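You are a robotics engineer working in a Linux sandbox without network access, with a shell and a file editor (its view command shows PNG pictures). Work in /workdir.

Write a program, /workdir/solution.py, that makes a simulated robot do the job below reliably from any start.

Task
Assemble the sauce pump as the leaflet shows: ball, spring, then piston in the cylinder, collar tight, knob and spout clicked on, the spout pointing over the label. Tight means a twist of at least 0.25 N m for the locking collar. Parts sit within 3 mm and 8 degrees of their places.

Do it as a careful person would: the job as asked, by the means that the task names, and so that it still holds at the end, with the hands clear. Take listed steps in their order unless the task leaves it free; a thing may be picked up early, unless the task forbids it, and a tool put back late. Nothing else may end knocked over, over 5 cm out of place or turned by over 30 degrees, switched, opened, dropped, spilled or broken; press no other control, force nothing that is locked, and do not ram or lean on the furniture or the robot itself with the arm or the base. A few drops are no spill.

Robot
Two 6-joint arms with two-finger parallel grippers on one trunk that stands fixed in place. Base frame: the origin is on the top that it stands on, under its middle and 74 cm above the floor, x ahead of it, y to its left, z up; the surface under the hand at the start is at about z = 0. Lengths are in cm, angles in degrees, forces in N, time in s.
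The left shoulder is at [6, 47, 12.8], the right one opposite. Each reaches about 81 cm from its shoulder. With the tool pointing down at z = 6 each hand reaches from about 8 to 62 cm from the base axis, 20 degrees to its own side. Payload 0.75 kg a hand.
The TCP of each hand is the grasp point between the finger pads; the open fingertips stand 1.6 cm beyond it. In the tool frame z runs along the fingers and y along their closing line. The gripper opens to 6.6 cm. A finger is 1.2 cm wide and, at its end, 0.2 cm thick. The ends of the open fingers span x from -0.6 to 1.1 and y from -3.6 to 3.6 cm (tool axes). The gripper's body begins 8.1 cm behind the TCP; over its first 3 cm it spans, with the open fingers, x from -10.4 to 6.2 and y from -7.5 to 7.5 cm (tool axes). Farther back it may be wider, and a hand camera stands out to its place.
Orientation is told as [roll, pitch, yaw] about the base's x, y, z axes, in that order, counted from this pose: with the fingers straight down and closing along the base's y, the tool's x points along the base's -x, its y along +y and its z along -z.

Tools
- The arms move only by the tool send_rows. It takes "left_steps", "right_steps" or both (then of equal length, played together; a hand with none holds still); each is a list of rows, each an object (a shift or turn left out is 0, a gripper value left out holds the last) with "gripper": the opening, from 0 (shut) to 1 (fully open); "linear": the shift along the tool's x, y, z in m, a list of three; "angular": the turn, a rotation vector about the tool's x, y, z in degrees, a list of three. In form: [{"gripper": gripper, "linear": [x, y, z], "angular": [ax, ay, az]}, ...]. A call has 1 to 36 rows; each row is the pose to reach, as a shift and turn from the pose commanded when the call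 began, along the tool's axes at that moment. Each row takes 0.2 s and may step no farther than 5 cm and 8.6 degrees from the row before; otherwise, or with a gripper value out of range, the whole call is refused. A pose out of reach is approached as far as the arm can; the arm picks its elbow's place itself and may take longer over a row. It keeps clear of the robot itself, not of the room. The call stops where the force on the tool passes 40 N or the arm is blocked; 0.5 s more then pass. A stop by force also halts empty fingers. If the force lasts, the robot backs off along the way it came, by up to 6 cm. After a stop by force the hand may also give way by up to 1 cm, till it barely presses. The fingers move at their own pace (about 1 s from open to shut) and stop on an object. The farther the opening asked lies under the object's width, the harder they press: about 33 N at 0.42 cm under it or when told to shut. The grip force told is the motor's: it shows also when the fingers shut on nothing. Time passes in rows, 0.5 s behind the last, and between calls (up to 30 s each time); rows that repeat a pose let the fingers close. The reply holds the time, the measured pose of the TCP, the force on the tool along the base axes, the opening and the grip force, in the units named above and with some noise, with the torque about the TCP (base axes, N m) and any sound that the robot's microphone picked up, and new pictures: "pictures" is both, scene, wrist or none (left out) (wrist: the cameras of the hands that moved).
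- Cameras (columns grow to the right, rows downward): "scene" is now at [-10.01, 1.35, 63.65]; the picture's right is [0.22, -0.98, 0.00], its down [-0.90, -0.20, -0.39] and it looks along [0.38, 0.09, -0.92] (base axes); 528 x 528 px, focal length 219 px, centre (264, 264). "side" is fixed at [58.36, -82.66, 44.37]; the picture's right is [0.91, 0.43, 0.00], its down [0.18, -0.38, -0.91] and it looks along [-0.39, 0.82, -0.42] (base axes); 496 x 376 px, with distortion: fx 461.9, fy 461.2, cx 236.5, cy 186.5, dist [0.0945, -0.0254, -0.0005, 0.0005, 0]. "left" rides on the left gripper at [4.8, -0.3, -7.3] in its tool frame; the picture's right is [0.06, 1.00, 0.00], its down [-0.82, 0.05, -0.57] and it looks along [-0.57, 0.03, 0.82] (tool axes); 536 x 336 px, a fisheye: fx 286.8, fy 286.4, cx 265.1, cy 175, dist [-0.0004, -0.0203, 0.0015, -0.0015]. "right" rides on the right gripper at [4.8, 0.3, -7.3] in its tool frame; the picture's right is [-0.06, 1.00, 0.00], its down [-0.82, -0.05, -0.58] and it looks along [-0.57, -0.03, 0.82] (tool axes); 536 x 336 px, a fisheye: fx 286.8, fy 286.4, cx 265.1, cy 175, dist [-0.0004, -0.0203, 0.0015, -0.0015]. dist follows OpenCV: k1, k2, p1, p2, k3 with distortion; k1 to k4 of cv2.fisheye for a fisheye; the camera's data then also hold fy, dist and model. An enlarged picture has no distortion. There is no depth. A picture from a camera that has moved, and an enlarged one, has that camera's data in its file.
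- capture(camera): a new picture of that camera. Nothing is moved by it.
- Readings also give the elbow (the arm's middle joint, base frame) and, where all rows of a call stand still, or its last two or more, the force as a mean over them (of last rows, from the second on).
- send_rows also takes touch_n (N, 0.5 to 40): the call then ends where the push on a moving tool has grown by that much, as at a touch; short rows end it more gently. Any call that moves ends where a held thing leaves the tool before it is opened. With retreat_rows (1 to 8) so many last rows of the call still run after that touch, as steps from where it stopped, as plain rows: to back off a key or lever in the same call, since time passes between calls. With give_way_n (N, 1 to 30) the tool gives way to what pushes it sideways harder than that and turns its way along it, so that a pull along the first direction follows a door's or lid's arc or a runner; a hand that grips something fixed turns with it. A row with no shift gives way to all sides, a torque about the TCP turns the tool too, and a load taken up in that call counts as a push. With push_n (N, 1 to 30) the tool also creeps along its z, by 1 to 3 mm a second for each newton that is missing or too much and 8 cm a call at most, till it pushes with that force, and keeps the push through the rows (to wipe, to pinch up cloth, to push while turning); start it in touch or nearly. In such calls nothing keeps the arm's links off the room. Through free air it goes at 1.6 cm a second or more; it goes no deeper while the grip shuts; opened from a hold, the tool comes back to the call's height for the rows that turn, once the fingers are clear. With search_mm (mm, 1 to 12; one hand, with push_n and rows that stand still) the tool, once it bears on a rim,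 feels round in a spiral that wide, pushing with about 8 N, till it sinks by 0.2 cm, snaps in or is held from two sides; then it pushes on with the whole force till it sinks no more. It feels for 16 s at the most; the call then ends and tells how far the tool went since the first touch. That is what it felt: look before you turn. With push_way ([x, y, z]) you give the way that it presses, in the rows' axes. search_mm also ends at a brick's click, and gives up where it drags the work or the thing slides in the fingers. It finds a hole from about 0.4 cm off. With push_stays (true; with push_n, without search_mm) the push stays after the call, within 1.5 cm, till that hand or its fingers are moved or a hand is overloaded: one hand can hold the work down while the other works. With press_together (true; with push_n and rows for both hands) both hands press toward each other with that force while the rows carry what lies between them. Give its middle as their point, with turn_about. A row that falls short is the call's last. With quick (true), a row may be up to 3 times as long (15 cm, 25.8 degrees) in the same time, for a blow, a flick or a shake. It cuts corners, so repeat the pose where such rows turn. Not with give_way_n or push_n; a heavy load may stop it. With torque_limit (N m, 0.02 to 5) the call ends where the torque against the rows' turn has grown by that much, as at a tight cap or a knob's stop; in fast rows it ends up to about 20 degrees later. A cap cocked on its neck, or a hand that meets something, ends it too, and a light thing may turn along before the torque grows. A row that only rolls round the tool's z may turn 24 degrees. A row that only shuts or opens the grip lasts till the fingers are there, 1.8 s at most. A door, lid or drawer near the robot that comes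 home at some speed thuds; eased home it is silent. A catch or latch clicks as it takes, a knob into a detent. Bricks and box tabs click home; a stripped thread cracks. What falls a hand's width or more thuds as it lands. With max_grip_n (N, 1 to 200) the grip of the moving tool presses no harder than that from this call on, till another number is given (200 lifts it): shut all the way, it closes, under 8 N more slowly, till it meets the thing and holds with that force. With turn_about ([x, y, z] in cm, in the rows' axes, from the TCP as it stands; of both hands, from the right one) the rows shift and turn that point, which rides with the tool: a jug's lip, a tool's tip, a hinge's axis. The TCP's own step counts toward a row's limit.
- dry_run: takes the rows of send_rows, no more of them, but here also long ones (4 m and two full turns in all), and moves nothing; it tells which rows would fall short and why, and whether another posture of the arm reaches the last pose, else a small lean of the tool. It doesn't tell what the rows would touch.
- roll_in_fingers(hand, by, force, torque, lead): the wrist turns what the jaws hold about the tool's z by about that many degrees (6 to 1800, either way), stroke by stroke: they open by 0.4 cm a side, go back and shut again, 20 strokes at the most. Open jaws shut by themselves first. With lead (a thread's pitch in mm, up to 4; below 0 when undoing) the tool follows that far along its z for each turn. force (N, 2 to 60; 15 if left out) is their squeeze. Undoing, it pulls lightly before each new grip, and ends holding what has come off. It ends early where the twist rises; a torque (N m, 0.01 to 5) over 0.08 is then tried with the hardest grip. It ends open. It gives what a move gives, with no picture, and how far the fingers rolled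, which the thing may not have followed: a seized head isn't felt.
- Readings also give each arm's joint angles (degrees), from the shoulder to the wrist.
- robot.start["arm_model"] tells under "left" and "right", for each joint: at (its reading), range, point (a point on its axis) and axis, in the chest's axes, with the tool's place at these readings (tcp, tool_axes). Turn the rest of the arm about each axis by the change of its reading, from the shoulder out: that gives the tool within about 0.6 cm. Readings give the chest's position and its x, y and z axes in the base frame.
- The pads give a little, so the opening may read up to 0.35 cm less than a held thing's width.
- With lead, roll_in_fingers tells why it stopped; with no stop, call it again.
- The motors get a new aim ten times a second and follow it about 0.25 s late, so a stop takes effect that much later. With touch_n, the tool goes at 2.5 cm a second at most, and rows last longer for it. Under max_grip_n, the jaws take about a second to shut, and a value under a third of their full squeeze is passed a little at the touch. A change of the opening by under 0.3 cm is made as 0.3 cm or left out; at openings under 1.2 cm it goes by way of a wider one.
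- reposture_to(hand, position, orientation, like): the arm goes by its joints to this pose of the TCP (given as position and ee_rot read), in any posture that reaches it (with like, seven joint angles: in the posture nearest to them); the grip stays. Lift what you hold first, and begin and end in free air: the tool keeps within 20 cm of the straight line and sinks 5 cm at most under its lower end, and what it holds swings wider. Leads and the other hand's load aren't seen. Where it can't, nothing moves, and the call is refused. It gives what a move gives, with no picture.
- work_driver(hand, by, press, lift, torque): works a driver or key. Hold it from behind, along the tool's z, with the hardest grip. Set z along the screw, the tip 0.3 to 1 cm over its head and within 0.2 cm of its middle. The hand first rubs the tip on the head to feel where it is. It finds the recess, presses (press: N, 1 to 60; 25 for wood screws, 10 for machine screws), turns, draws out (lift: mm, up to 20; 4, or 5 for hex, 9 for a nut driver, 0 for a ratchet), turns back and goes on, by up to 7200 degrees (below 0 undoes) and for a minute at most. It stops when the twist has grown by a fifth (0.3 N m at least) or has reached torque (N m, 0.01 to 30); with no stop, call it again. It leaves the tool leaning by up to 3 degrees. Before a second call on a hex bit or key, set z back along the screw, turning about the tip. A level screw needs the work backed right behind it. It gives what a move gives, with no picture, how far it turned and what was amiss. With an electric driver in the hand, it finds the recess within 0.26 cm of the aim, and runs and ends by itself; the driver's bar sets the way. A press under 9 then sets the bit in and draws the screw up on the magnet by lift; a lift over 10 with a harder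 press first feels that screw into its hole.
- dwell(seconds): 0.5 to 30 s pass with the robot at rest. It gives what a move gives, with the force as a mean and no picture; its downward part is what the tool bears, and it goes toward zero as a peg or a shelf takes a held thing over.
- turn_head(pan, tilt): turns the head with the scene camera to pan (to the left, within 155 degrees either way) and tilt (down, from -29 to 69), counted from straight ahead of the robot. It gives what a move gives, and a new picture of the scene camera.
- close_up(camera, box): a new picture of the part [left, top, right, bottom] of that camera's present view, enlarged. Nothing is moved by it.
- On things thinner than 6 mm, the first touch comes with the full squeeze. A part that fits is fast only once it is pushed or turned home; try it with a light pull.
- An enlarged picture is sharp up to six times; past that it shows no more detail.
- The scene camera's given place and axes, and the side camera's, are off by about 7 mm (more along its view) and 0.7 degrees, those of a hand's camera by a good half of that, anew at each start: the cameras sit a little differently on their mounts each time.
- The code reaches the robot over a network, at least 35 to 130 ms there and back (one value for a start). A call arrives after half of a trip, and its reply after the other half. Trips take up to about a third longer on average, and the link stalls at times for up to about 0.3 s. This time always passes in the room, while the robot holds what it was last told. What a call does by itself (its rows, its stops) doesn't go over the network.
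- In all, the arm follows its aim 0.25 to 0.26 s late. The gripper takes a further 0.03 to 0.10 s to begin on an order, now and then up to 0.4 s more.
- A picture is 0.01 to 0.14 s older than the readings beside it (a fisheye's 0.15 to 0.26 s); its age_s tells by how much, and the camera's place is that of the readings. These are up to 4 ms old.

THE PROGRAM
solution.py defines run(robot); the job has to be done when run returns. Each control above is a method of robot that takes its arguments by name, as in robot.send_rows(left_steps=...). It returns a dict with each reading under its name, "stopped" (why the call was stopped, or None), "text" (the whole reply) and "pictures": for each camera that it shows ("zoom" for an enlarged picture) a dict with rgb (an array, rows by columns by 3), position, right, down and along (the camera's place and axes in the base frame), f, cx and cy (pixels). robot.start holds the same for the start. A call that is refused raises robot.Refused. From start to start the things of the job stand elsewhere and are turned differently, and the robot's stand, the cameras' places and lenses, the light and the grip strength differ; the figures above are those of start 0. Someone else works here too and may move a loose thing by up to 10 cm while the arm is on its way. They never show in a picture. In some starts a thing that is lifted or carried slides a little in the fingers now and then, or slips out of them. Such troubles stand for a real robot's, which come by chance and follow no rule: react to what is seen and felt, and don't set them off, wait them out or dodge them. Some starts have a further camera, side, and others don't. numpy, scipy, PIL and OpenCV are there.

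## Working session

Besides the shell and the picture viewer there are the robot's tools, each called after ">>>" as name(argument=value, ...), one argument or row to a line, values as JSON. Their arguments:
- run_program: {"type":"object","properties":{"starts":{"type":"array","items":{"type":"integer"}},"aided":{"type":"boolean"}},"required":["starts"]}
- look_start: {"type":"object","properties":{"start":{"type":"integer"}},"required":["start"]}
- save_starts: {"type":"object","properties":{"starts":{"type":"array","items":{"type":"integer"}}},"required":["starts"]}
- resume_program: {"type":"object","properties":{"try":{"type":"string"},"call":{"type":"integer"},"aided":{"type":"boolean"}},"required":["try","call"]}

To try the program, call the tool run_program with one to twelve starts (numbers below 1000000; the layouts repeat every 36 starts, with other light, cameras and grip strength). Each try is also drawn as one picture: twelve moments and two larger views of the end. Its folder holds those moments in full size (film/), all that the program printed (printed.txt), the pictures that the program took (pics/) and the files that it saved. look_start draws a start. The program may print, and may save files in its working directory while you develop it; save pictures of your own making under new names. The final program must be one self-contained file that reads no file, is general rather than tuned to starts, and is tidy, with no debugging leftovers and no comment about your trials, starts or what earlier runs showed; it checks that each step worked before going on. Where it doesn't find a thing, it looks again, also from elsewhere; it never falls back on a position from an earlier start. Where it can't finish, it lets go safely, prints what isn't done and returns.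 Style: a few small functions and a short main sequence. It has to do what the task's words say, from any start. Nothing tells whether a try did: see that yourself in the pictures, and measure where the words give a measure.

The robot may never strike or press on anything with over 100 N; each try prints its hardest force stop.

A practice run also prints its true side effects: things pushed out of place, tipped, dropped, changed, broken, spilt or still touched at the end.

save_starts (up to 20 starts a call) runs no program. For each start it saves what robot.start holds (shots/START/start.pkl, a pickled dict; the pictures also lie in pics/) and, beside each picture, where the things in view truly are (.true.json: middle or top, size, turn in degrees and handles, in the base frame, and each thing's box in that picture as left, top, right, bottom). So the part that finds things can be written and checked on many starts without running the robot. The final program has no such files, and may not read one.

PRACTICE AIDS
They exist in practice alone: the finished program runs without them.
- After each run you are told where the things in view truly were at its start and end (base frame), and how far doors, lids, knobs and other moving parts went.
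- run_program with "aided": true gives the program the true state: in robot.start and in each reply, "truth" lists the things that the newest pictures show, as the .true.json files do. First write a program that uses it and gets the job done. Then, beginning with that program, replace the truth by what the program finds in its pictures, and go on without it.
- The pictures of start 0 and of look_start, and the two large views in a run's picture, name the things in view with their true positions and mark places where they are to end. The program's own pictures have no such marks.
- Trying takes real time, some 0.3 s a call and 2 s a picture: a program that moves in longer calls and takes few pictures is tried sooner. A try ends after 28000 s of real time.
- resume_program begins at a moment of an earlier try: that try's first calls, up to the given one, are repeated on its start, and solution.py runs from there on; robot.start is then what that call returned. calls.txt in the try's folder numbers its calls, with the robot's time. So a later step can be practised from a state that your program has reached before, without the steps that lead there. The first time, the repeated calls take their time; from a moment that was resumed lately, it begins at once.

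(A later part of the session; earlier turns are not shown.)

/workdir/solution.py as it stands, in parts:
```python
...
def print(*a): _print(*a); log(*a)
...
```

>>> run_program(
  starts=[170,156,157,158,160,161,162,163,164,165,166,167],
  aided=true,
)

```text
start 170: the program ran to its end; ended at 999 s after 624 calls; force stops 0; side effects: none; picture: runs/065_start170/film.png
truly, at the start (base frame, cm): sauce pump stand middle [27.1, 12.3, 4.3], turned -92.0 degrees; sauce jar middle [38.9, -5.2, 4.3], turned -180.0 degrees; pump lid middle [10.5, 29.4, 1.6], turned -96.0 degrees; pump cylinder middle [8.8, -23.8, 5.4], turned -134.0 degrees; valve ball middle [28.5, -18.0, 2.8], turned -90.0 degrees; pump spring middle [39.5, 10.5, 2.4], turned -41.0 degrees; pump piston middle [34.1, -34.5, 3.9], turned 157.0 degrees; locking collar middle [31.8, 39.1, 1.4], turned -85.0 degrees; plunger knob middle [21.6, 44.7, 1.4], turned 166.0 degrees; pump spout middle [10.7, -30.6, 0.9], turned 45.0 degrees; leaflet middle [59.1, -19.6, 13.3], turned -83.0 degrees
truly, at the end (base frame, cm): sauce pump stand middle [27.1, 12.3, 4.3], turned -92.0 degrees; sauce jar middle [27.1, 12.3, 5.7], turned -94.0 degrees; pump lid middle [27.1, 12.3, 10.9], turned -95.0 degrees; pump cylinder middle [28.9, 12.2, 8.2], turned 152.0 degrees; pump spring middle [28.9, 12.2, 7.6], turned 38.0 degrees; pump piston middle [28.9, 12.2, 13.9], turned 143.0 degrees; locking collar middle [28.9, 12.2, 12.8], turned -130.0 degrees; plunger knob middle [28.9, 12.2, 18.1], turned -166.0 degrees; pump spout middle [20.6, 12.9, 13.5], turned -95.0 degrees; tined rotor middle [31.0, 95.5, 6.1], turned -90.0 degrees
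The pump is assembled.

start 156: the program ran to its end; ended at 1013 s after 626 calls; force stops 0; side effects: none; picture: runs/065_start156/film.png
truly, at the start (base frame, cm): sauce pump stand middle [19.3, -4.4, 4.3], turned 126.0 degrees; sauce jar middle [37.0, -11.9, 4.3], turned -162.0 degrees; pump lid middle [23.5, 14.9, 1.6], turned 98.0 degrees; pump cylinder middle [18.8, -41.4, 5.4], turned -7.0 degrees; valve ball middle [28.5, -28.0, 2.8], turned -90.0 degrees; pump spring middle [38.4, -37.3, 2.4], turned -109.0 degrees; pump piston middle [11.4, -25.4, 3.9], turned -60.0 degrees; locking collar middle [12.9, 29.2, 1.4], turned -103.0 degrees; plunger knob middle [49.1, 26.9, 1.4], turned -178.0 degrees; pump spout middle [35.6, -50.8, 0.9], turned -142.0 degrees; leaflet middle [56.1, -24.3, 13.3], turned -89.0 degrees
truly, at the end (base frame, cm): sauce pump stand middle [19.3, -4.5, 4.3], turned 126.0 degrees; sauce jar middle [19.4, -4.6, 5.7], turned 126.0 degrees; pump lid middle [19.3, -4.7, 10.9], turned 125.0 degrees; pump cylinder middle [17.8, -5.8, 8.2], turned -100.0 degrees; pump spring middle [17.8, -5.8, 7.6], turned -29.0 degrees; pump piston middle [17.9, -5.7, 13.9], turned -125.0 degrees; locking collar middle [17.9, -5.8, 12.8], turned 168.0 degrees; plunger knob middle [17.9, -5.7, 18.1], turned 145.0 degrees; pump spout middle [24.6, -0.9, 13.5], turned 126.0 degrees; tined rotor middle [31.0, 85.5, 6.1], turned -90.0 degrees
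The pump is assembled.

start 157: the program ran to its end; ended at 971 s after 608 calls; force stops 0; side effects: none; picture: runs/065_start157/film.png
truly, at the start (base frame, cm): sauce pump stand middle [14.8, 1.0, 4.3], turned 179.0 degrees; sauce jar middle [14.2, 19.5, 4.3], turned -71.0 degrees; pump lid middle [35.4, 16.9, 1.6], turned -64.0 degrees; pump cylinder middle [41.5, -0.8, 5.4], turned 30.0 degrees; valve ball middle [23.5, -23.0, 2.8], turned -90.0 degrees; pump spring middle [25.4, -5.4, 2.4], turned -15.0 degrees; pump piston middle [32.6, -34.3, 3.9], turned 91.0 degrees; locking collar middle [22.9, 37.2, 1.4], turned -75.0 degrees; plunger knob middle [38.8, 34.3, 1.4], turned 98.0 degrees; pump spout middle [31.6, -25.1, 0.9], turned -27.0 degrees; leaflet middle [52.1, -29.4, 13.3], turned -96.0 degrees
truly, at the end (base frame, cm): sauce pump stand middle [21.5, 5.1, 4.3], turned 178.0 degrees; sauce jar middle [21.5, 5.0, 5.7], turned 177.0 degrees; pump lid middle [21.5, 5.0, 10.9], turned 176.0 degrees; pump cylinder middle [21.3, 3.3, 8.2], turned -6.0 degrees; valve ball middle [21.3, 3.3, 4.0], turned -31.0 degrees; pump spring middle [21.2, 3.2, 7.6], turned -5.0 degrees; pump piston middle [21.3, 3.3, 13.9], turned 113.0 degrees; locking collar middle [21.3, 3.2, 12.8], turned -131.0 degrees; plunger knob middle [21.4, 3.3, 18.1], turned -37.0 degrees; pump spout middle [21.9, 11.5, 13.5], turned 177.0 degrees; tined rotor middle [26.0, 90.5, 6.1], turned -90.0 degrees; leaflet middle [52.1, -29.4, 13.3], turned -96.0 degrees
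The pump is assembled.

start 158: the program ran to its end; ended at 1239 s after 736 calls; force stops 0; side effects: none; picture: runs/065_start158/film.png
truly, at the start (base frame, cm): sauce pump stand middle [18.0, -8.0, 4.3], turned 2.0 degrees; sauce jar middle [28.4, 17.1, 4.3], turned 118.0 degrees; pump lid middle [53.1, 20.5, 1.6], turned 17.0 degrees; pump cylinder middle [33.9, -45.7, 5.4], turned -136.0 degrees; valve ball middle [28.5, -28.0, 2.8], turned -90.0 degrees; pump spring middle [35.2, -24.0, 2.4], turned 57.0 degrees; pump piston middle [11.2, -23.6, 3.9], turned 135.0 degrees; locking collar middle [21.4, 32.6, 1.4], turned 57.0 degrees; plunger knob middle [46.3, 36.0, 1.4], turned -7.0 degrees; pump spout middle [22.2, -23.9, 0.9], turned -16.0 degrees; leaflet middle [54.8, -26.1, 13.3], turned -99.0 degrees
truly, at the end (base frame, cm): sauce pump stand middle [22.7, -4.5, 4.3], turned 0.0 degrees; sauce jar middle [22.8, -4.5, 5.7], turned -1.0 degrees; pump lid middle [22.8, -4.5, 10.9], turned -2.0 degrees; pump cylinder middle [22.9, -2.8, 8.2], turned -46.0 degrees; pump spring middle [22.8, -2.7, 7.6], turned 67.0 degrees; pump piston middle [22.9, -2.7, 13.9], turned 76.0 degrees; locking collar middle [22.9, -2.7, 12.8], turned -120.0 degrees; plunger knob middle [22.9, -2.7, 18.1], turned -140.0 degrees; pump spout middle [22.7, -11.0, 13.5], turned -1.0 degrees; tined rotor middle [31.0, 85.5, 6.1], turned -90.0 degrees; leaflet middle [54.8, -26.1, 13.3], turned -99.0 degrees
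Trouble: the jar does not go in.
The pump is assembled.

start 160: the program ran to its end; ended at 1182 s after 699 calls; force stops 0; side effects: none; picture: runs/065_start160/film.png
truly, at the start (base frame, cm): sauce pump stand middle [36.6, -10.9, 4.3], turned -28.0 degrees; sauce jar middle [39.8, 12.7, 4.3], turned -131.0 degrees; pump lid middle [15.2, 5.8, 1.6], turned 159.0 degrees; pump cylinder middle [19.3, -36.4, 5.4], turned 114.0 degrees; valve ball middle [28.5, -28.0, 2.8], turned -90.0 degrees; pump spring middle [12.3, -13.4, 2.4], turned 148.0 degrees; pump piston middle [36.6, -23.4, 3.9], turned 44.0 degrees; locking collar middle [22.8, 46.1, 1.4], turned -7.0 degrees; plunger knob middle [29.8, 31.5, 1.4], turned 103.0 degrees; pump spout middle [31.7, -37.7, 2.0], turned -19.0 degrees; leaflet middle [57.9, -32.8, 13.3], turned -95.0 degrees
truly, at the end (base frame, cm): sauce pump stand middle [39.0, -12.9, 4.3], turned -28.0 degrees; sauce jar middle [39.0, -13.1, 5.7], turned 151.0 degrees; pump lid middle [39.0, -13.1, 10.9], turned -30.0 degrees; pump cylinder middle [39.8, -11.6, 8.2], turned 123.0 degrees; valve ball middle [39.8, -11.6, 4.0], turned -61.0 degrees; pump spring middle [39.8, -11.7, 7.6], turned 56.0 degrees; pump piston middle [39.9, -11.6, 13.9], turned 33.0 degrees; locking collar middle [39.9, -11.6, 12.8], turned 129.0 degrees; plunger knob middle [39.9, -11.6, 18.1], turned -19.0 degrees; pump spout middle [35.7, -18.8, 13.5], turned -30.0 degrees; tined rotor middle [31.0, 85.5, 6.1], turned -90.0 degrees; leaflet middle [57.9, -32.8, 13.3], turned -95.0 degrees
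The pump is assembled.

start 161: the program ran to its end; ended at 1067 s after 650 calls; force stops 0; side effects: none; picture: runs/065_start161/film.png
truly, at the start (base frame, cm): sauce pump stand middle [35.0, -8.7, 4.3], turned -102.0 degrees; sauce jar middle [35.4, 9.1, 4.3], turned -69.0 degrees; pump lid middle [19.3, 27.9, 1.6], turned -91.0 degrees; pump cylinder middle [36.6, -28.8, 5.4], turned -122.0 degrees; valve ball middle [28.5, -28.0, 2.8], turned -90.0 degrees; pump spring middle [41.9, -43.0, 2.4], turned 20.0 degrees; pump piston middle [12.8, -19.6, 3.9], turned 162.0 degrees; locking collar middle [27.1, 46.4, 1.4], turned 118.0 degrees; plunger knob middle [50.5, 21.6, 1.4], turned -41.0 degrees; pump spout middle [22.9, -45.5, 0.9], turned -152.0 degrees; leaflet middle [58.8, -23.0, 13.3], turned -93.0 degrees
truly, at the end (base frame, cm): sauce pump stand middle [35.0, -8.8, 4.3], turned -103.0 degrees; sauce jar middle [35.1, -8.8, 5.7], turned -104.0 degrees; pump lid middle [35.1, -8.8, 10.9], turned -106.0 degrees; pump cylinder middle [36.9, -9.3, 8.2], turned -108.0 degrees; pump spring middle [36.9, -9.3, 7.6], turned -31.0 degrees; pump piston middle [36.9, -9.3, 13.9], turned 57.0 degrees; locking collar middle [36.9, -9.2, 12.8], turned -62.0 degrees; plunger knob middle [37.0, -9.3, 18.1], turned -129.0 degrees; pump spout middle [28.8, -7.1, 13.5], turned -103.0 degrees; tined rotor middle [31.0, 85.5, 6.1], turned -90.0 degrees
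Trouble: the collar is not where it was.
The pump is assembled.

start 162: the program ran to its end; ended at 1100 s after 669 calls; force stops 0; side effects: none; picture: runs/065_start162/film.png
truly, at the start (base frame, cm): sauce pump stand middle [14.6, 0.7, 4.3], turned 172.0 degrees; sauce jar middle [46.0, 12.6, 4.3], turned -60.0 degrees; pump lid middle [26.4, 23.1, 1.6], turned 115.0 degrees; pump cylinder middle [25.6, -0.6, 5.4], turned -147.0 degrees; valve ball middle [28.5, -18.0, 2.8], turned -90.0 degrees; pump spring middle [16.2, -12.9, 2.4], turned -174.0 degrees; pump piston middle [35.4, -36.5, 3.9], turned 175.0 degrees; locking collar middle [41.5, 55.1, 1.4], turned -79.0 degrees; plunger knob middle [38.2, 38.9, 1.4], turned -101.0 degrees; pump spout middle [35.0, -10.0, 0.9], turned -148.0 degrees; leaflet middle [52.0, -23.3, 13.3], turned -88.0 degrees
truly, at the end (base frame, cm): sauce pump stand middle [19.5, 15.2, 4.3], turned 173.0 degrees; sauce jar middle [19.5, 15.3, 5.7], turned 171.0 degrees; pump lid middle [19.5, 15.3, 10.9], turned 170.0 degrees; pump cylinder middle [19.1, 13.6, 8.2], turned -173.0 degrees; pump spring middle [19.2, 13.6, 7.6], turned -126.0 degrees; pump piston middle [19.1, 13.6, 13.9], turned -162.0 degrees; locking collar middle [19.2, 13.6, 12.8], turned -134.0 degrees; plunger knob middle [19.0, 13.6, 18.1], turned -138.0 degrees; pump spout middle [20.5, 21.7, 13.5], turned 172.0 degrees; tined rotor middle [31.0, 95.5, 6.1], turned -90.0 degrees
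The pump is assembled.

start 163: the program ran to its end; ended at 1078 s after 657 calls; force stops 0; side effects: none; picture: runs/065_start163/film.png
truly, at the start (base frame, cm): sauce pump stand middle [48.3, 2.5, 4.3], turned 91.0 degrees; sauce jar middle [17.2, 0.0, 4.3], turned 119.0 degrees; pump lid middle [16.2, 32.6, 1.6], turned -24.0 degrees; pump cylinder middle [19.4, -44.8, 5.4], turned 3.0 degrees; valve ball middle [28.5, -28.0, 2.8], turned -90.0 degrees; pump spring middle [34.5, -19.3, 2.4], turned 11.0 degrees; pump piston middle [16.1, -37.9, 3.9], turned -172.0 degrees; locking collar middle [51.6, 39.1, 1.4], turned -93.0 degrees; plunger knob middle [34.6, 9.4, 1.4], turned 92.0 degrees; pump spout middle [36.2, -28.1, 0.9], turned -158.0 degrees; leaflet middle [55.4, -28.7, 13.3], turned -96.0 degrees
truly, at the end (base frame, cm): sauce pump stand middle [35.4, 11.3, 4.3], turned 95.0 degrees; sauce jar middle [35.4, 11.2, 5.7], turned -87.0 degrees; pump lid middle [35.3, 11.2, 10.9], turned 92.0 degrees; pump cylinder middle [33.5, 11.1, 8.2], turned -100.0 degrees; valve ball middle [33.5, 11.1, 4.0], turned -38.0 degrees; pump spring middle [33.4, 11.1, 7.6], turned 74.0 degrees; pump piston middle [33.4, 11.1, 13.9], turned 54.0 degrees; locking collar middle [33.5, 11.2, 12.8], turned 164.0 degrees; plunger knob middle [33.4, 11.2, 18.1], turned 142.0 degrees; pump spout middle [41.8, 11.5, 13.5], turned 94.0 degrees; tined rotor middle [31.0, 85.5, 6.1], turned -90.0 degrees; leaflet middle [55.4, -28.7, 13.3], turned -96.0 degrees
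The pump is assembled.

start 164: the program ran to its end; ended at 986 s after 603 calls; force stops 0; side effects: none; picture: runs/065_start164/film.png
truly, at the start (base frame, cm): sauce pump stand middle [24.7, -5.8, 4.3], turned 142.0 degrees; sauce jar middle [47.0, 10.1, 4.3], turned -132.0 degrees; pump lid middle [20.5, 21.3, 1.6], turned 16.0 degrees; pump cylinder middle [38.1, -27.0, 5.4], turned 119.0 degrees; valve ball middle [28.5, -28.0, 2.8], turned -90.0 degrees; pump spring middle [41.2, -15.9, 2.4], turned 141.0 degrees; pump piston middle [35.9, -19.5, 3.9], turned 154.0 degrees; locking collar middle [40.9, 39.1, 1.4], turned -90.0 degrees; plunger knob middle [43.2, 30.7, 1.4], turned 177.0 degrees; pump spout middle [18.4, -38.4, 0.9], turned 91.0 degrees; leaflet middle [56.1, -37.3, 13.3], turned -89.0 degrees
truly, at the end (base frame, cm): sauce pump stand middle [24.6, -5.7, 4.3], turned 141.0 degrees; sauce jar middle [24.6, -5.8, 5.7], turned 140.0 degrees; pump lid middle [24.6, -5.9, 10.9], turned 138.0 degrees; pump cylinder middle [23.4, -7.3, 8.2], turned 135.0 degrees; valve ball middle [23.4, -7.3, 4.0], turned -54.0 degrees; pump piston middle [23.4, -7.3, 13.9], turned -142.0 degrees; locking collar middle [23.4, -7.2, 12.8], turned -130.0 degrees; plunger knob middle [23.4, -7.3, 18.1], turned 48.0 degrees; pump spout middle [28.8, -0.9, 13.5], turned 141.0 degrees; tined rotor middle [31.0, 85.5, 6.1], turned -90.0 degrees; leaflet middle [56.1, -37.3, 13.3], turned -89.0 degrees
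The pump is assembled.

start 165: the program ran to its end; ended at 1025 s after 659 calls; force stops 0; side effects: none; picture: runs/065_start165/film.png
truly, at the start (base frame, cm): sauce pump stand middle [20.8, 30.9, 4.3], turned -40.0 degrees; sauce jar middle [20.9, 7.6, 4.3], turned -84.0 degrees; pump lid middle [48.0, 31.8, 1.6], turned 18.0 degrees; pump cylinder middle [15.2, -35.0, 5.4], turned -140.0 degrees; valve ball middle [28.5, -18.0, 2.8], turned -90.0 degrees; pump spring middle [17.5, -13.7, 2.4], turned 107.0 degrees; pump piston middle [32.5, -35.1, 3.9], turned -147.0 degrees; locking collar middle [32.1, 47.7, 1.4], turned -108.0 degrees; plunger knob middle [35.3, 37.4, 1.4], turned 93.0 degrees; pump spout middle [32.8, -8.1, 0.9], turned 46.0 degrees; leaflet middle [59.4, -19.7, 13.3], turned -94.0 degrees
truly, at the end (base frame, cm): sauce pump stand middle [26.3, 16.1, 4.3], turned -40.0 degrees; sauce jar middle [26.3, 16.1, 5.7], turned -42.0 degrees; pump lid middle [26.3, 16.2, 10.9], turned -43.0 degrees; pump cylinder middle [27.6, 17.5, 8.2], turned 114.0 degrees; valve ball middle [27.6, 17.5, 4.0], turned -38.0 degrees; pump spring middle [27.6, 17.6, 7.6], turned 117.0 degrees; pump piston middle [27.5, 17.5, 13.9], turned -170.0 degrees; locking collar middle [27.6, 17.5, 12.8], turned 176.0 degrees; plunger knob middle [27.5, 17.5, 18.1], turned 67.0 degrees; pump spout middle [22.0, 11.4, 13.5], turned -42.0 degrees; tined rotor middle [31.0, 95.5, 6.1], turned -90.0 degrees
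The pump is assembled.

start 166: the program ran to its end; ended at 1114 s after 635 calls; force stops 0; side effects: none; picture: runs/065_start166/film.png
truly, at the start (base frame, cm): sauce pump stand middle [23.6, 12.2, 4.3], turned 15.0 degrees; sauce jar middle [40.7, 18.8, 4.3], turned -179.0 degrees; pump lid middle [19.5, 31.2, 1.6], turned -50.0 degrees; pump cylinder middle [24.0, -9.9, 5.4], turned -13.0 degrees; valve ball middle [28.5, -18.0, 2.8], turned -90.0 degrees; pump spring middle [36.9, -21.4, 2.4], turned -117.0 degrees; pump piston middle [9.9, -33.1, 3.9], turned 50.0 degrees; locking collar middle [34.0, 38.2, 1.4], turned 122.0 degrees; plunger knob middle [42.6, 53.4, 1.4], turned 106.0 degrees; pump spout middle [23.5, -39.9, 0.9], turned 131.0 degrees; leaflet middle [54.3, -23.8, 13.3], turned -95.0 degrees
truly, at the end (base frame, cm): sauce pump stand middle [23.6, 12.2, 4.3], turned 15.0 degrees; sauce jar middle [23.6, 12.2, 5.7], turned -167.0 degrees; pump lid middle [23.6, 12.3, 10.9], turned 12.0 degrees; pump cylinder middle [23.2, 14.1, 8.2], turned 10.0 degrees; valve ball middle [23.2, 14.1, 4.0], turned 166.0 degrees; pump spring middle [23.2, 14.2, 7.6], turned -125.0 degrees; pump piston middle [23.2, 14.1, 13.9], turned -89.0 degrees; locking collar middle [23.3, 14.1, 12.8], turned 82.0 degrees; plunger knob middle [23.3, 14.1, 18.1], turned 32.0 degrees; pump spout middle [25.0, 6.0, 13.5], turned 13.0 degrees; tined rotor middle [31.0, 95.5, 6.1], turned -90.0 degrees
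The pump is assembled.

start 167: the program ran to its end; ended at 1020 s after 598 calls; force stops 0; side effects: none; picture: runs/065_start167/film.png
truly, at the start (base frame, cm): sauce pump stand middle [28.6, 9.3, 4.3], turned 88.0 degrees; sauce jar middle [2.5, 16.6, 4.3], turned 19.0 degrees; pump lid middle [33.3, 39.3, 1.6], turned -145.0 degrees; pump cylinder middle [34.0, -8.3, 5.4], turned -150.0 degrees; valve ball middle [23.5, -13.0, 2.8], turned -90.0 degrees; pump spring middle [12.0, -23.2, 2.4], turned 97.0 degrees; pump piston middle [29.2, -41.4, 3.9], turned -158.0 degrees; locking collar middle [25.0, 54.4, 1.4], turned -8.0 degrees; plunger knob middle [44.1, 55.4, 1.4], turned 145.0 degrees; pump spout middle [12.8, -6.1, 0.9], turned 116.0 degrees; leaflet middle [50.9, -17.6, 13.3], turned -97.0 degrees
truly, at the end (base frame, cm): sauce pump stand middle [28.6, 9.3, 4.3], turned 88.0 degrees; sauce jar middle [28.7, 9.3, 5.7], turned 86.0 degrees; pump lid middle [28.7, 9.3, 10.9], turned 85.0 degrees; pump cylinder middle [26.9, 9.5, 8.2], turned -179.0 degrees; valve ball middle [26.9, 9.5, 4.0], turned -59.0 degrees; pump spring middle [26.9, 9.5, 7.6], turned 4.0 degrees; pump piston middle [26.8, 9.5, 13.9], turned -154.0 degrees; locking collar middle [26.9, 9.5, 12.8], turned -117.0 degrees; plunger knob middle [26.8, 9.5, 18.1], turned 64.0 degrees; pump spout middle [35.2, 8.9, 13.5], turned 87.0 degrees
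The pump is assembled.
```

```bash
cd /workdir; cp -r src keep/src_065; for d in runs/065_*; do echo "$d $(grep -E 'FINAL' $d/log.txt | cut -c1-200)"; grep -E "all_round|FAIL| ! " $d/log.txt | grep -v -E "snap|torque|felt|search" | cut -c1-170 | head -8; done; grep -n -B22 -A3 "Trouble: the jar does not go in" runs/065_start158/log.txt | cut -c1-220 | head -50
```

```text
runs/065_start156 FINAL
   ! 251 send_rows {'heard': 'thud'}
   ! 533 send_rows {'stopped': 'stopped in row 3 (left hand): it sank and bears again, or is held from two sides', 'the left tool went since the first touch': [0.28, -0.2
runs/065_start157 FINAL spring[ 0.2  0.1 -0. ]y0t0
   ! 255 send_rows {'heard': 'thud'}
   ! 405 send_rows {'stopped': 'stopped in row 3 (left hand): it sank and bears again, or is held from two sides', 'the left tool went since the first touch': [-0.25, 0.2
   ! 522 send_rows {'stopped': 'stopped in row 3 (left hand): it sank and bears again, or is held from two sides', 'the left tool went since the first touch': [-0.07, -0.
runs/065_start158 FINAL ball[ 0.1 -0.3  0. ]y-0t0
   ! 591 send_rows {'stopped': 'stopped in row 3 (left hand): it sank and bears again, or is held from two sides', 'the left tool went since the first touch': [0.35, -0.1
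  all_round #620 spout True views 5 [ 0.07 -1.18  0.02]t97/97
runs/065_start160 FINAL cylinder[ 0.1 -0.3  0. ]y0t0 ball[ 0.1 -0.3  0. ]y-0t0 spring[ 0.1 -0.4  0. ]y0t0 piston[ 0.2 -0.2  0. ]y0t0 collar[ 0.2 -0.2  0. ]y0t0 knob[ 0.2 -0.2  0. ]y0t0 spout[-0.1 -0.3  0. ]y-2t0
   ! 556 send_rows {'stopped': 'stopped in row 3 (left hand): it sank and bears again, or is held from two sides', 'the left tool went since the first touch': [0.31, -0.2
  all_round #592 spout True views 5 [-0.17 -0.67 -0.04]t100/100
runs/065_start161 FINAL knob[0.  0.3 0. ]y-0t1 spout[-0.3  0.1  0. ]y0t0
   ! 233 send_rows {'heard': 'thud'}
 look38 #342 close_on l FAIL hand[-0.06 -0.08 -0.06 -0.01  0.    0.  ] collar:0.14/276[ 5.01  5.97 -0.  ]t0/0
   ! 529 send_rows {'stopped': 'stopped in row 3 (left hand): it sank and bears again, or is held from two sides', 'the left tool went since the first touch': [0.1, -0.16
runs/065_start162 FINAL cylinder[ 0.2 -0.2  0. ]y0t0 ball[-0.3 -0.1  0. ]y0t0 piston[ 0.2 -0.2  0. ]y0t1 knob[ 0.3 -0.2  0. ]y0t1
   ! 437 send_rows {'stopped': 'stopped in row 3 (left hand): it sank and bears again, or is held from two sides', 'the left tool went since the first touch': [0.02, 0.04
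  all_round #596 spout True views 5 [0.24 0.12 0.  ]t97/97
runs/065_start163 FINAL spout[-0.4  0.1  0. ]y-1t0
   ! 457 send_rows {'stopped': 'stopped in row 3 (left hand): it sank and bears again, or is held from two sides', 'the left tool went since the first touch': [-0.05, -0.
   ! 575 send_rows {'stopped': 'stopped in row 3 (left hand): it sank and bears again, or is held from two sides', 'the left tool went since the first touch': [0.03, -0.1
runs/065_start164 FINAL spout[-0.2  0.1  0. ]y0t0
   ! 246 send_rows {'heard': 'thud'}
runs/065_start165 FINAL spout[-0.3  0.1  0. ]y-2t0
runs/065_start166 FINAL spring[0.1 0.2 0. ]y-0t1 spout[-0.3  0.1  0. ]y-2t0
   ! 410 send_rows {'stopped': 'stopped in row 3 (left hand): it sank and bears again, or is held from two sides', 'the left tool went since the first touch': [-0.01, 0.0
   ! 533 send_rows {'stopped': 'stopped in row 3 (left hand): it sank and bears again, or is held from two sides', 'the left tool went since the first touch': [0.32, -0.2
  all_round #561 spout True views 5 [-0.38  0.9   0.02]t98/97
runs/065_start167 FINAL
   ! 237 send_rows {'heard': 'thud'}
runs/065_start170 FINAL ball[-0.2  0.4 -0. ]y0t0 spout[-0.4 -0.  -0. ]y-3t0
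   ! 409 send_rows {'stopped': 'stopped in row 3 (left hand): it sank and bears again, or is held from two sides', 'the left tool went since the first touch': [-0.18, 0.1
101-    #108 l lean_in.move rows4 miss[ 0.01  0.09  0.08  0.04  0.25 -0.18] p[26.77 -5.46 18.99] F[6.8, -15.4, 2.7] w0.14
102-    #109 l lean_in.lower rows1 miss[-0.05 -0.    0.16 -0.12 -0.45  0.26] p[26.7  -5.55 18.8 ] F[0.8, -1.2, 4.4] w0.14
103-    #110 l lean_in.lower rows1 miss[-0.03 -0.08 -0.06 -0.12 -0.45  0.07] p[26.73 -5.62 18.39] F[0.9, -1.7, 3.2] w0.14
104-    #111 l lean_in.lower rows1 miss[ 0.02 -0.01 -0.15 -0.07  0.27 -0.06] p[26.77 -5.56 17.89] F[0.3, -2.6, 3.3] w0.14
105-    #112 l lean_in.lower rows1 miss[ 0.04 -0.03  0.06 -0.18  0.19 -0.01] p[26.79 -5.58 17.6 ] F[0.3, -2.3, 4.4] w0.14
106-    #113 l lean_in.lower rows1 miss[ 0.02 -0.06 -0.05  0.21 -0.02 -0.02] p[26.77 -5.61 17.2 ] F[0.9, -1.4, 3.9] w0.14
107-    #114 l lean_in.lower rows1 miss[ 0.01  0.03 -0.29  0.31  0.06 -0.05] p[26.76 -5.52 16.71] F[6.3, -15.1, 0.4] w0.14
108-    #115 l lean_in.move rows1 miss[ 0.35 -0.01  0.1  -0.21 -0.16  0.18] p[26.33 -4.83 17.11] F[8.9, -17.2, 1.1] w0.14
109-    #116 l lean_in.move rows4 miss[ 0.33  0.04  0.5  -0.88 -0.53  0.45] p[27.7  -5.6  15.34] F[-3.5, 10.9, -1.7] w0.14
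110-    #117 l lean_in.move rows1 miss[ 0.25  0.15  0.38 -0.39  0.13  0.51] p[27.98 -5.83 14.63] F[-0.3, 9.6, 2.2] w0.16
111-    #118 l sink.lower rows1 miss[ 0.1  -0.03  0.11 -0.1  -0.    0.11] p[28.09 -5.86 14.39] F[6.5, -5.5, 8.8] w0.16
112-    #119 l sink.lower rows1 miss[ 0.11 -0.04  0.08 -0.2  -0.19  0.28] p[28.2  -5.9  14.12] F[9.0, -7.8, 10.8] w0.18
113-    #120 l sink.lower rows1 miss[ 0.08  0.01  0.14 -0.1  -0.    0.11] p[28.28 -5.89 13.91] F[10.1, -7.5, 11.4] w0.21
114-Traceback (most recent call last):
115-  File "solution.py", line 1952, in put_in
116-    insert(bench, arm)
117-    ~~~~~~^^^^^^^^^^^^
118-  File "solution.py", line 1863, in insert
119-    sink(arm, goal(low), entry - low - 0.5)
120-    ~~~~^^^^^^^^^^^^^^^^^^^^^^^^^^^^^^^^^^^
121-  File "solution.py", line 1825, in sink
122-    raise Trouble(f"the {name} does not go in")
123:<run_path>.Trouble: the jar does not go in
124-
125:Trouble: the jar does not go in.
126-    #121 r grip {'max_grip_n': 200} moved[-0.3   0.02 -0.06 -0.17 -0.32 -0.31] z25.68 F[2.0, -1.7, 0.6] Mz0.03 w2.58
127-    #122 r let_go.move rows4 miss[ 0.02 -0.11 -0.16  0.31  0.55  0.01] p[ 27.68 -58.74  30.51] F[-7.2, 4.5, -10.9] w2.58
128-    #123 r lift.move rows2 miss[ 0.07 -0.06 -0.09 -0.05  0.02  0.17] p[ 27.75 -58.79  33.42] F[-7.2, 4.1, -11.1] w2.58
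```

```bash
cd /workdir && cat src/[0-9]*.py > solution.py && python3 -m py_compile solution.py && cp solution.py keep/solution_066.py && wc -l solution.py && grep -n -i -E "open\(|pickle|truth|debug|start [0-9]|trial|imwrite|import " solution.py; python3 - <<'EOF'
import ast,re
s=open('/workdir/solution.py').read(); t=ast.parse(s)
names=[n.name for n in ast.walk(t) if isinstance(n,(ast.FunctionDef,ast.ClassDef))]+[x.id for n in t.body if isinstance(n,ast.Assign) for tg in n.targets for x in ast.walk(tg) if isinstance(x,ast.Name)]
print('unused:',[n for n in set(names) if len(re.findall(r'\b'+n+r'\b',s))<2 and not n.startswith('__')])
print('longest line',max(map(len,s.split('\n'))))
for f in ast.walk(t):
    if isinstance(f,ast.FunctionDef):
        used={x.id for x in ast.walk(f) if isinstance(x,ast.Name) and isinstance(x.ctx,ast.Load)}
        st={x.id for x in ast.walk(f) if isinstance(x,ast.Name) and isinstance(x.ctx,ast.Store)}|{a.arg for a in f.args.args}
        u=st-used-{'_','self'}
        if u: print(f.name,u)
EOF
```

```text
2075 solution.py
6:import itertools
8:import cv2
9:import numpy as np
10:from scipy.linalg import block_diag
11:from scipy.spatial import ConvexHull, cKDTree
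12:from scipy.spatial.transform import Rotation
unused: []
longest line 163
edges {'eye'}
```

>>> run_program(
  starts=[212,213,214,215,216,217,218,219,220,221,222,223],
)

```text
start 212: the program ran to its end; ended at 1097 s after 669 calls; force stops 0; side effects: none; picture: runs/066_start212/film.png
truly, at the start (base frame, cm): sauce pump stand middle [22.5, -7.0, 4.3], turned 17.0 degrees; sauce jar middle [39.6, 11.1, 4.3], turned 84.0 degrees; pump lid middle [22.6, 11.9, 1.6], turned -152.0 degrees; pump cylinder middle [38.2, -46.3, 5.4], turned -31.0 degrees; valve ball middle [28.5, -28.0, 2.8], turned -90.0 degrees; pump spring middle [33.4, 0.4, 2.4], turned -150.0 degrees; pump piston middle [12.0, -9.8, 3.9], turned -18.0 degrees; locking collar middle [30.6, 33.2, 1.4], turned -81.0 degrees; plunger knob middle [37.9, 45.8, 1.4], turned 36.0 degrees; pump spout middle [35.6, -29.2, 0.9], turned -150.0 degrees; leaflet middle [58.0, -22.3, 13.3], turned -93.0 degrees
truly, at the end (base frame, cm): sauce pump stand middle [22.6, -7.0, 4.3], turned 17.0 degrees; sauce jar middle [22.6, -6.9, 5.7], turned 16.0 degrees; pump lid middle [22.5, -7.0, 10.9], turned 14.0 degrees; pump cylinder middle [22.0, -5.3, 8.2], turned 76.0 degrees; valve ball middle [22.0, -5.3, 4.0], turned -62.0 degrees; pump spring middle [22.1, -5.3, 7.6], turned -171.0 degrees; pump piston middle [22.0, -5.2, 13.9], turned -50.0 degrees; locking collar middle [22.1, -5.3, 12.8], turned -52.0 degrees; plunger knob middle [22.0, -5.2, 18.1], turned -128.0 degrees; pump spout middle [24.2, -13.3, 13.5], turned 14.0 degrees; tined rotor middle [31.0, 85.5, 6.1], turned -90.0 degrees
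The pump is assembled.

start 213: the program ran to its end; ended at 1162 s after 681 calls; force stops 0; side effects: none; picture: runs/066_start213/film.png
truly, at the start (base frame, cm): sauce pump stand middle [36.2, -12.1, 4.3], turned 66.0 degrees; sauce jar middle [42.0, 15.8, 4.3], turned 13.0 degrees; pump lid middle [14.4, 4.9, 1.6], turned -18.0 degrees; pump cylinder middle [20.9, -35.5, 5.4], turned -74.0 degrees; valve ball middle [28.5, -28.0, 2.8], turned -90.0 degrees; pump spring middle [18.7, -6.4, 2.4], turned 44.0 degrees; pump piston middle [24.9, -42.5, 3.9], turned -45.0 degrees; locking collar middle [20.5, 40.5, 1.4], turned -23.0 degrees; plunger knob middle [56.6, 19.4, 1.4], turned -146.0 degrees; pump spout middle [35.6, -32.7, 0.9], turned -148.0 degrees; leaflet middle [58.3, -26.5, 13.3], turned -84.0 degrees
truly, at the end (base frame, cm): sauce pump stand middle [36.2, -12.1, 4.3], turned 66.0 degrees; sauce jar middle [36.1, -12.0, 5.7], turned 64.0 degrees; pump lid middle [36.0, -12.0, 10.9], turned 64.0 degrees; pump cylinder middle [34.3, -11.2, 8.2], turned -99.0 degrees; valve ball middle [34.3, -11.2, 4.0], turned -69.0 degrees; pump piston middle [34.3, -11.2, 13.9], turned -91.0 degrees; locking collar middle [34.4, -11.2, 12.8], turned 90.0 degrees; plunger knob middle [34.3, -11.2, 18.1], turned 130.0 degrees; pump spout middle [41.9, -14.8, 13.5], turned 65.0 degrees; tined rotor middle [31.0, 85.5, 6.1], turned -90.0 degrees
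Trouble: the lid is not where it was.
The pump is assembled.

start 214: the program ran to its end; ended at 1030 s after 659 calls; force stops 0; side effects: none; picture: runs/066_start214/film.png
truly, at the start (base frame, cm): sauce pump stand middle [23.0, 2.2, 4.3], turned -86.0 degrees; sauce jar middle [42.8, 6.0, 4.3], turned 78.0 degrees; pump lid middle [29.4, 33.9, 1.6], turned 103.0 degrees; pump cylinder middle [12.8, -30.8, 5.4], turned 60.0 degrees; valve ball middle [28.5, -23.0, 2.8], turned -90.0 degrees; pump spring middle [24.2, -27.9, 2.4], turned -55.0 degrees; pump piston middle [36.6, -31.4, 3.9], turned -125.0 degrees; locking collar middle [36.5, 19.1, 1.4], turned 28.0 degrees; plunger knob middle [42.7, 33.3, 1.4], turned -105.0 degrees; pump spout middle [38.3, -22.1, 0.9], turned 93.0 degrees; leaflet middle [61.1, -24.0, 13.3], turned -89.0 degrees
truly, at the end (base frame, cm): sauce pump stand middle [23.4, 5.0, 4.3], turned -88.0 degrees; sauce jar middle [23.4, 5.0, 5.7], turned 90.0 degrees; pump lid middle [23.5, 5.0, 10.9], turned -90.0 degrees; pump cylinder middle [25.3, 5.0, 8.2], turned -30.0 degrees; valve ball middle [25.3, 5.0, 4.0], turned -34.0 degrees; pump spring middle [25.4, 5.1, 7.6], turned 16.0 degrees; pump piston middle [25.4, 5.1, 13.9], turned -53.0 degrees; locking collar middle [25.3, 5.0, 12.8], turned -27.0 degrees; plunger knob middle [25.3, 5.0, 18.1], turned 165.0 degrees; pump spout middle [17.0, 4.9, 13.5], turned -89.0 degrees; tined rotor middle [31.0, 90.5, 6.1], turned -90.0 degrees
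Trouble: the lid does not sit right.
The pump is assembled.

start 215: the program ran to its end; ended at 1170 s after 725 calls; force stops 0; side effects: none; picture: runs/066_start215/film.png
truly, at the start (base frame, cm): sauce pump stand middle [42.2, 8.6, 4.3], turned 87.0 degrees; sauce jar middle [20.6, 10.3, 4.3], turned 72.0 degrees; pump lid middle [23.2, 39.1, 1.6], turned -109.0 degrees; pump cylinder middle [34.9, -38.4, 5.4], turned 164.0 degrees; valve ball middle [28.5, -28.0, 2.8], turned -90.0 degrees; pump spring middle [12.4, -16.0, 2.4], turned 159.0 degrees; pump piston middle [9.5, -22.7, 3.9], turned 94.0 degrees; locking collar middle [54.4, 30.1, 1.4], turned -85.0 degrees; plunger knob middle [27.0, 25.6, 1.4], turned -64.0 degrees; pump spout middle [32.2, -45.6, 0.9], turned 136.0 degrees; leaflet middle [53.6, -36.7, 13.3], turned -87.0 degrees
truly, at the end (base frame, cm): sauce pump stand middle [37.8, 12.2, 4.3], turned 86.0 degrees; sauce jar middle [37.7, 12.2, 5.7], turned 84.0 degrees; pump lid middle [37.6, 12.2, 10.9], turned 83.0 degrees; pump cylinder middle [35.8, 12.4, 8.2], turned 155.0 degrees; valve ball middle [35.8, 12.4, 4.0], turned -24.0 degrees; pump spring middle [35.8, 12.5, 7.6], turned 43.0 degrees; pump piston middle [35.7, 12.5, 13.9], turned -39.0 degrees; locking collar middle [35.8, 12.4, 12.8], turned -98.0 degrees; plunger knob middle [35.7, 12.4, 18.1], turned -8.0 degrees; pump spout middle [44.1, 11.5, 13.5], turned 85.0 degrees; tined rotor middle [31.0, 85.5, 6.1], turned -90.0 degrees; leaflet middle [53.6, -36.7, 13.3], turned -87.0 degrees
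Trouble: the right arm was stopped: stopped in row 2 (right hand): the held thing left the tool; the commanded pose is now the measured one.
Trouble: the collar is not where it was.
The pump is assembled.

start 216: the program ran to its end; ended at 1104 s after 663 calls; force stops 0; side effects: none; picture: runs/066_start216/film.png
truly, at the start (base frame, cm): sauce pump stand middle [37.2, -12.0, 4.3], turned -108.0 degrees; sauce jar middle [13.8, 3.4, 4.3], turned -94.0 degrees; pump lid middle [25.9, 42.4, 1.6], turned 153.0 degrees; pump cylinder middle [17.6, -24.4, 5.4], turned 126.0 degrees; valve ball middle [28.5, -28.0, 2.8], turned -90.0 degrees; pump spring middle [24.4, -12.4, 2.4], turned 117.0 degrees; pump piston middle [6.7, -25.3, 3.9], turned -130.0 degrees; locking collar middle [47.7, 21.6, 1.4], turned -48.0 degrees; plunger knob middle [35.1, 3.9, 1.4], turned -126.0 degrees; pump spout middle [39.0, -28.4, 0.9], turned 104.0 degrees; leaflet middle [59.9, -23.9, 13.3], turned -92.0 degrees
truly, at the end (base frame, cm): sauce pump stand middle [37.3, -11.7, 4.3], turned -108.0 degrees; sauce jar middle [37.5, -11.6, 5.7], turned 71.0 degrees; pump lid middle [37.5, -11.6, 10.9], turned -109.0 degrees; pump cylinder middle [39.2, -12.2, 8.2], turned 78.0 degrees; valve ball middle [39.2, -12.2, 4.0], turned -93.0 degrees; pump spring middle [39.2, -12.2, 7.6], turned 174.0 degrees; pump piston middle [39.2, -12.1, 13.9], turned 107.0 degrees; locking collar middle [39.2, -12.2, 12.8], turned -156.0 degrees; plunger knob middle [39.2, -12.1, 18.1], turned -143.0 degrees; pump spout middle [31.3, -9.6, 13.5], turned -106.0 degrees; tined rotor middle [31.0, 85.5, 6.1], turned -90.0 degrees
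The pump is assembled.

start 217: the program ran to its end; ended at 1162 s after 686 calls; force stops 0; side effects: none; picture: runs/066_start217/film.png
truly, at the start (base frame, cm): sauce pump stand middle [28.9, -4.5, 4.3], turned -5.0 degrees; sauce jar middle [14.0, 6.9, 4.3], turned -174.0 degrees; pump lid middle [8.8, 25.3, 1.6], turned 26.0 degrees; pump cylinder middle [15.7, -18.2, 5.4], turned -136.0 degrees; valve ball middle [23.5, -28.0, 2.8], turned -90.0 degrees; pump spring middle [10.9, -10.2, 2.4], turned -12.0 degrees; pump piston middle [33.1, -28.2, 3.9], turned -160.0 degrees; locking collar middle [26.5, 47.0, 1.4], turned 162.0 degrees; plunger knob middle [25.5, 33.8, 1.4], turned 25.0 degrees; pump spout middle [11.7, -27.5, 0.9], turned -134.0 degrees; leaflet middle [47.8, -20.3, 13.3], turned -94.0 degrees
truly, at the end (base frame, cm): sauce pump stand middle [28.9, -4.5, 4.3], turned -5.0 degrees; sauce jar middle [28.9, -4.4, 5.7], turned 173.0 degrees; pump lid middle [28.9, -4.4, 10.9], turned -9.0 degrees; pump cylinder middle [29.2, -2.6, 8.2], turned 175.0 degrees; valve ball middle [29.2, -2.6, 4.0], turned 157.0 degrees; pump spring middle [29.3, -2.5, 7.6], turned -96.0 degrees; pump piston middle [29.3, -2.6, 13.9], turned -116.0 degrees; locking collar middle [29.2, -2.6, 12.8], turned -41.0 degrees; plunger knob middle [29.2, -2.6, 18.1], turned -82.0 degrees; pump spout middle [28.0, -10.8, 13.5], turned -7.0 degrees; tined rotor middle [26.0, 85.5, 6.1], turned -90.0 degrees
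The pump is assembled.

start 218: the program ran to its end; ended at 1229 s after 756 calls; force stops 0; side effects: none; picture: runs/066_start218/film.png
truly, at the start (base frame, cm): sauce pump stand middle [18.7, -4.7, 4.3], turned -101.0 degrees; sauce jar middle [44.4, 0.7, 4.3], turned -142.0 degrees; pump lid middle [33.6, 20.2, 1.6], turned -153.0 degrees; pump cylinder middle [20.0, -17.0, 5.4], turned -163.0 degrees; valve ball middle [28.5, -28.0, 2.8], turned -90.0 degrees; pump spring middle [19.8, -41.9, 2.4], turned -157.0 degrees; pump piston middle [39.3, -18.2, 3.9], turned 140.0 degrees; locking collar middle [15.9, 8.3, 1.4], turned 117.0 degrees; plunger knob middle [33.3, 43.6, 1.4], turned 7.0 degrees; pump spout middle [35.2, -37.1, 0.9], turned -15.0 degrees; leaflet middle [53.8, -34.0, 13.3], turned -93.0 degrees
truly, at the end (base frame, cm): sauce pump stand middle [26.6, -3.2, 4.3], turned -111.0 degrees; sauce jar middle [26.6, -3.3, 5.7], turned -112.0 degrees; pump lid middle [26.6, -3.3, 10.9], turned -114.0 degrees; pump cylinder middle [28.2, -4.0, 8.2], turned 82.0 degrees; valve ball middle [28.2, -4.0, 4.0], turned -77.0 degrees; pump spring middle [28.2, -4.0, 7.6], turned 149.0 degrees; pump piston middle [28.3, -4.1, 13.9], turned 169.0 degrees; locking collar middle [28.2, -4.0, 12.8], turned 139.0 degrees; plunger knob middle [28.4, -4.2, 18.1], turned -122.0 degrees; pump spout middle [20.6, -0.7, 13.5], turned -113.0 degrees; leaflet middle [53.8, -34.0, 13.3], turned -93.0 degrees
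Trouble: the stand is not where it was.
Trouble: the knob does not go in.
The pump is assembled.

start 219: the program ran to its end; ended at 1155 s after 691 calls; force stops 0; side effects: none; picture: runs/066_start219/film.png
truly, at the start (base frame, cm): sauce pump stand middle [27.3, -7.3, 4.3], turned -79.0 degrees; sauce jar middle [27.7, 9.1, 4.3], turned 20.0 degrees; pump lid middle [25.7, 29.2, 1.6], turned -3.0 degrees; pump cylinder middle [43.9, -5.5, 5.4], turned -112.0 degrees; valve ball middle [28.5, -28.0, 2.8], turned -90.0 degrees; pump spring middle [42.0, -26.2, 2.4], turned -15.0 degrees; pump piston middle [43.2, -11.3, 3.9], turned 168.0 degrees; locking collar middle [50.1, 7.0, 1.4], turned 6.0 degrees; plunger knob middle [25.3, 48.7, 1.4], turned 87.0 degrees; pump spout middle [39.6, -18.5, 0.9], turned -80.0 degrees; leaflet middle [58.3, -30.7, 13.3], turned -90.0 degrees
truly, at the end (base frame, cm): sauce pump stand middle [27.3, -7.3, 4.3], turned -79.0 degrees; sauce jar middle [27.4, -7.2, 5.7], turned -80.0 degrees; pump lid middle [27.4, -7.2, 10.9], turned -81.0 degrees; pump cylinder middle [29.2, -6.9, 8.2], turned -119.0 degrees; valve ball middle [29.2, -6.9, 4.0], turned -66.0 degrees; pump spring middle [29.2, -6.8, 7.6], turned -23.0 degrees; pump piston middle [29.2, -6.9, 13.9], turned 144.0 degrees; locking collar middle [29.2, -6.9, 12.8], turned -88.0 degrees; plunger knob middle [29.3, -7.0, 18.1], turned -111.0 degrees; pump spout middle [21.0, -8.2, 13.5], turned -79.0 degrees; tined rotor middle [31.0, 85.5, 6.1], turned -90.0 degrees; leaflet middle [58.3, -30.7, 13.3], turned -90.0 degrees
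Trouble: the spout is not where it was.
The pump is assembled.

start 220: the program ran to its end; ended at 1057 s after 649 calls; force stops 0; side effects: none; picture: runs/066_start220/film.png
truly, at the start (base frame, cm): sauce pump stand middle [11.8, -26.0, 4.3], turned 19.0 degrees; sauce jar middle [19.0, -3.3, 4.3], turned -49.0 degrees; pump lid middle [40.8, -3.2, 1.6], turned 96.0 degrees; pump cylinder middle [42.9, -44.6, 5.4], turned 58.0 degrees; valve ball middle [28.5, -28.0, 2.8], turned -90.0 degrees; pump spring middle [42.2, -35.7, 2.4], turned -138.0 degrees; pump piston middle [36.1, -15.5, 3.9], turned -180.0 degrees; locking collar middle [26.6, 11.6, 1.4], turned -163.0 degrees; plunger knob middle [14.3, 20.0, 1.4], turned -99.0 degrees; pump spout middle [25.4, -53.6, 0.9], turned 65.0 degrees; leaflet middle [60.0, -27.3, 13.3], turned -90.0 degrees; tined rotor middle [31.0, 85.5, 6.1], turned -90.0 degrees
truly, at the end (base frame, cm): sauce pump stand middle [15.9, -27.5, 4.3], turned 20.0 degrees; sauce jar middle [15.9, -27.4, 5.7], turned 19.0 degrees; pump lid middle [15.8, -27.3, 10.9], turned 17.0 degrees; pump cylinder middle [15.3, -25.6, 8.2], turned 102.0 degrees; valve ball middle [15.3, -25.6, 4.0], turned -85.0 degrees; pump spring middle [15.3, -25.5, 7.6], turned -141.0 degrees; pump piston middle [15.3, -25.6, 13.9], turned -150.0 degrees; locking collar middle [15.3, -25.6, 12.8], turned -131.0 degrees; plunger knob middle [15.4, -25.7, 18.1], turned -92.0 degrees; pump spout middle [17.9, -33.5, 13.5], turned 19.0 degrees; tined rotor middle [31.0, 85.5, 6.1], turned -90.0 degrees
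Trouble: the jar is not where it was.
The pump is assembled.

start 221: the program ran to its end; ended at 1210 s after 708 calls; force stops 0; side effects: none; picture: runs/066_start221/film.png
truly, at the start (base frame, cm): sauce pump stand middle [22.0, 4.6, 4.3], turned -167.0 degrees; sauce jar middle [16.7, -21.2, 4.3], turned 157.0 degrees; pump lid middle [27.3, 24.3, 1.6], turned 115.0 degrees; pump cylinder middle [40.1, -22.4, 5.4], turned 5.0 degrees; valve ball middle [28.5, -28.0, 2.8], turned -90.0 degrees; pump spring middle [12.2, -35.4, 2.4], turned -23.0 degrees; pump piston middle [28.3, -7.3, 3.9], turned -35.0 degrees; locking collar middle [6.5, 32.1, 1.4], turned 85.0 degrees; plunger knob middle [34.6, 43.2, 1.4], turned 30.0 degrees; pump spout middle [25.9, -34.4, 1.4], turned 113.0 degrees; leaflet middle [54.1, -24.8, 13.3], turned -88.0 degrees
truly, at the end (base frame, cm): sauce pump stand middle [22.1, 4.5, 4.3], turned -167.0 degrees; sauce jar middle [22.2, 4.4, 5.7], turned -168.0 degrees; pump lid middle [22.2, 4.5, 10.9], turned -170.0 degrees; pump cylinder middle [22.5, 2.7, 8.2], turned 55.0 degrees; pump spring middle [22.6, 2.7, 7.6], turned -124.0 degrees; pump piston middle [22.5, 2.8, 13.9], turned -40.0 degrees; locking collar middle [22.5, 2.7, 12.8], turned 158.0 degrees; plunger knob middle [22.4, 2.8, 18.1], turned -106.0 degrees; pump spout middle [20.9, 10.8, 13.5], turned -167.0 degrees; tined rotor middle [31.0, 85.5, 6.1], turned -90.0 degrees; leaflet middle [54.1, -24.8, 13.3], turned -88.0 degrees
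The pump is assembled.

start 222: the program ran to its end; ended at 1000 s after 606 calls; force stops 0; side effects: none; picture: runs/066_start222/film.png
truly, at the start (base frame, cm): sauce pump stand middle [23.2, 9.7, 4.3], turned -24.0 degrees; sauce jar middle [40.4, 6.9, 4.3], turned 79.0 degrees; pump lid middle [46.9, 33.5, 1.6], turned -100.0 degrees; pump cylinder middle [39.3, -36.8, 5.4], turned -51.0 degrees; valve ball middle [28.5, -18.0, 2.8], turned -90.0 degrees; pump spring middle [7.3, -31.7, 2.4], turned 41.0 degrees; pump piston middle [39.0, -22.6, 3.9], turned 95.0 degrees; locking collar middle [19.8, 32.0, 1.4], turned -36.0 degrees; plunger knob middle [32.2, 29.8, 1.4], turned -16.0 degrees; pump spout middle [35.2, -27.7, 0.9], turned -144.0 degrees; leaflet middle [55.7, -25.3, 13.3], turned -95.0 degrees
truly, at the end (base frame, cm): sauce pump stand middle [23.2, 9.7, 4.3], turned -24.0 degrees; sauce jar middle [23.2, 9.8, 5.7], turned -26.0 degrees; pump lid middle [23.2, 9.8, 10.9], turned -28.0 degrees; pump cylinder middle [24.0, 11.5, 8.2], turned 70.0 degrees; valve ball middle [24.0, 11.5, 4.0], turned -107.0 degrees; pump spring middle [24.1, 11.6, 7.6], turned -86.0 degrees; pump piston middle [24.0, 11.4, 13.9], turned -158.0 degrees; locking collar middle [24.1, 11.4, 12.8], turned -101.0 degrees; plunger knob middle [24.0, 11.3, 18.1], turned -54.0 degrees; pump spout middle [20.3, 4.0, 13.5], turned -26.0 degrees; tined rotor middle [31.0, 95.5, 6.1], turned -90.0 degrees
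The pump is assembled.

start 223: the program ran to its end; ended at 1237 s after 690 calls; force stops 0; side effects: none; picture: runs/066_start223/film.png
truly, at the start (base frame, cm): sauce pump stand middle [20.3, -3.0, 4.3], turned 60.0 degrees; sauce jar middle [43.8, 1.8, 4.3], turned -148.0 degrees; pump lid middle [26.3, 29.4, 1.6], turned -68.0 degrees; pump cylinder middle [14.6, -20.0, 5.4], turned 53.0 degrees; valve ball middle [28.5, -28.0, 2.8], turned -90.0 degrees; pump spring middle [38.3, -16.6, 2.4], turned -155.0 degrees; pump piston middle [41.8, -21.2, 3.9], turned 18.0 degrees; locking collar middle [24.3, 11.0, 1.4], turned -166.0 degrees; plunger knob middle [34.3, 17.0, 1.4], turned -161.0 degrees; pump spout middle [20.5, -31.6, 0.9], turned -20.0 degrees; leaflet middle [58.8, -31.1, 13.3], turned -89.0 degrees
truly, at the end (base frame, cm): sauce pump stand middle [20.3, -3.0, 4.3], turned 60.0 degrees; sauce jar middle [20.2, -3.0, 5.7], turned -122.0 degrees; pump lid middle [20.2, -2.9, 10.9], turned 57.0 degrees; pump cylinder middle [18.7, -1.9, 8.2], turned 63.0 degrees; valve ball middle [18.7, -1.9, 4.0], turned -5.0 degrees; pump spring middle [18.7, -1.8, 7.6], turned 16.0 degrees; pump piston middle [18.7, -1.9, 13.9], turned 101.0 degrees; locking collar middle [18.7, -2.0, 12.8], turned 128.0 degrees; plunger knob middle [18.7, -1.9, 18.1], turned 80.0 degrees; pump spout middle [25.7, -6.4, 13.5], turned 58.0 degrees; tined rotor middle [31.0, 85.5, 6.1], turned -90.0 degrees; leaflet middle [58.8, -31.1, 13.3], turned -89.0 degrees
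The pump is assembled.
```

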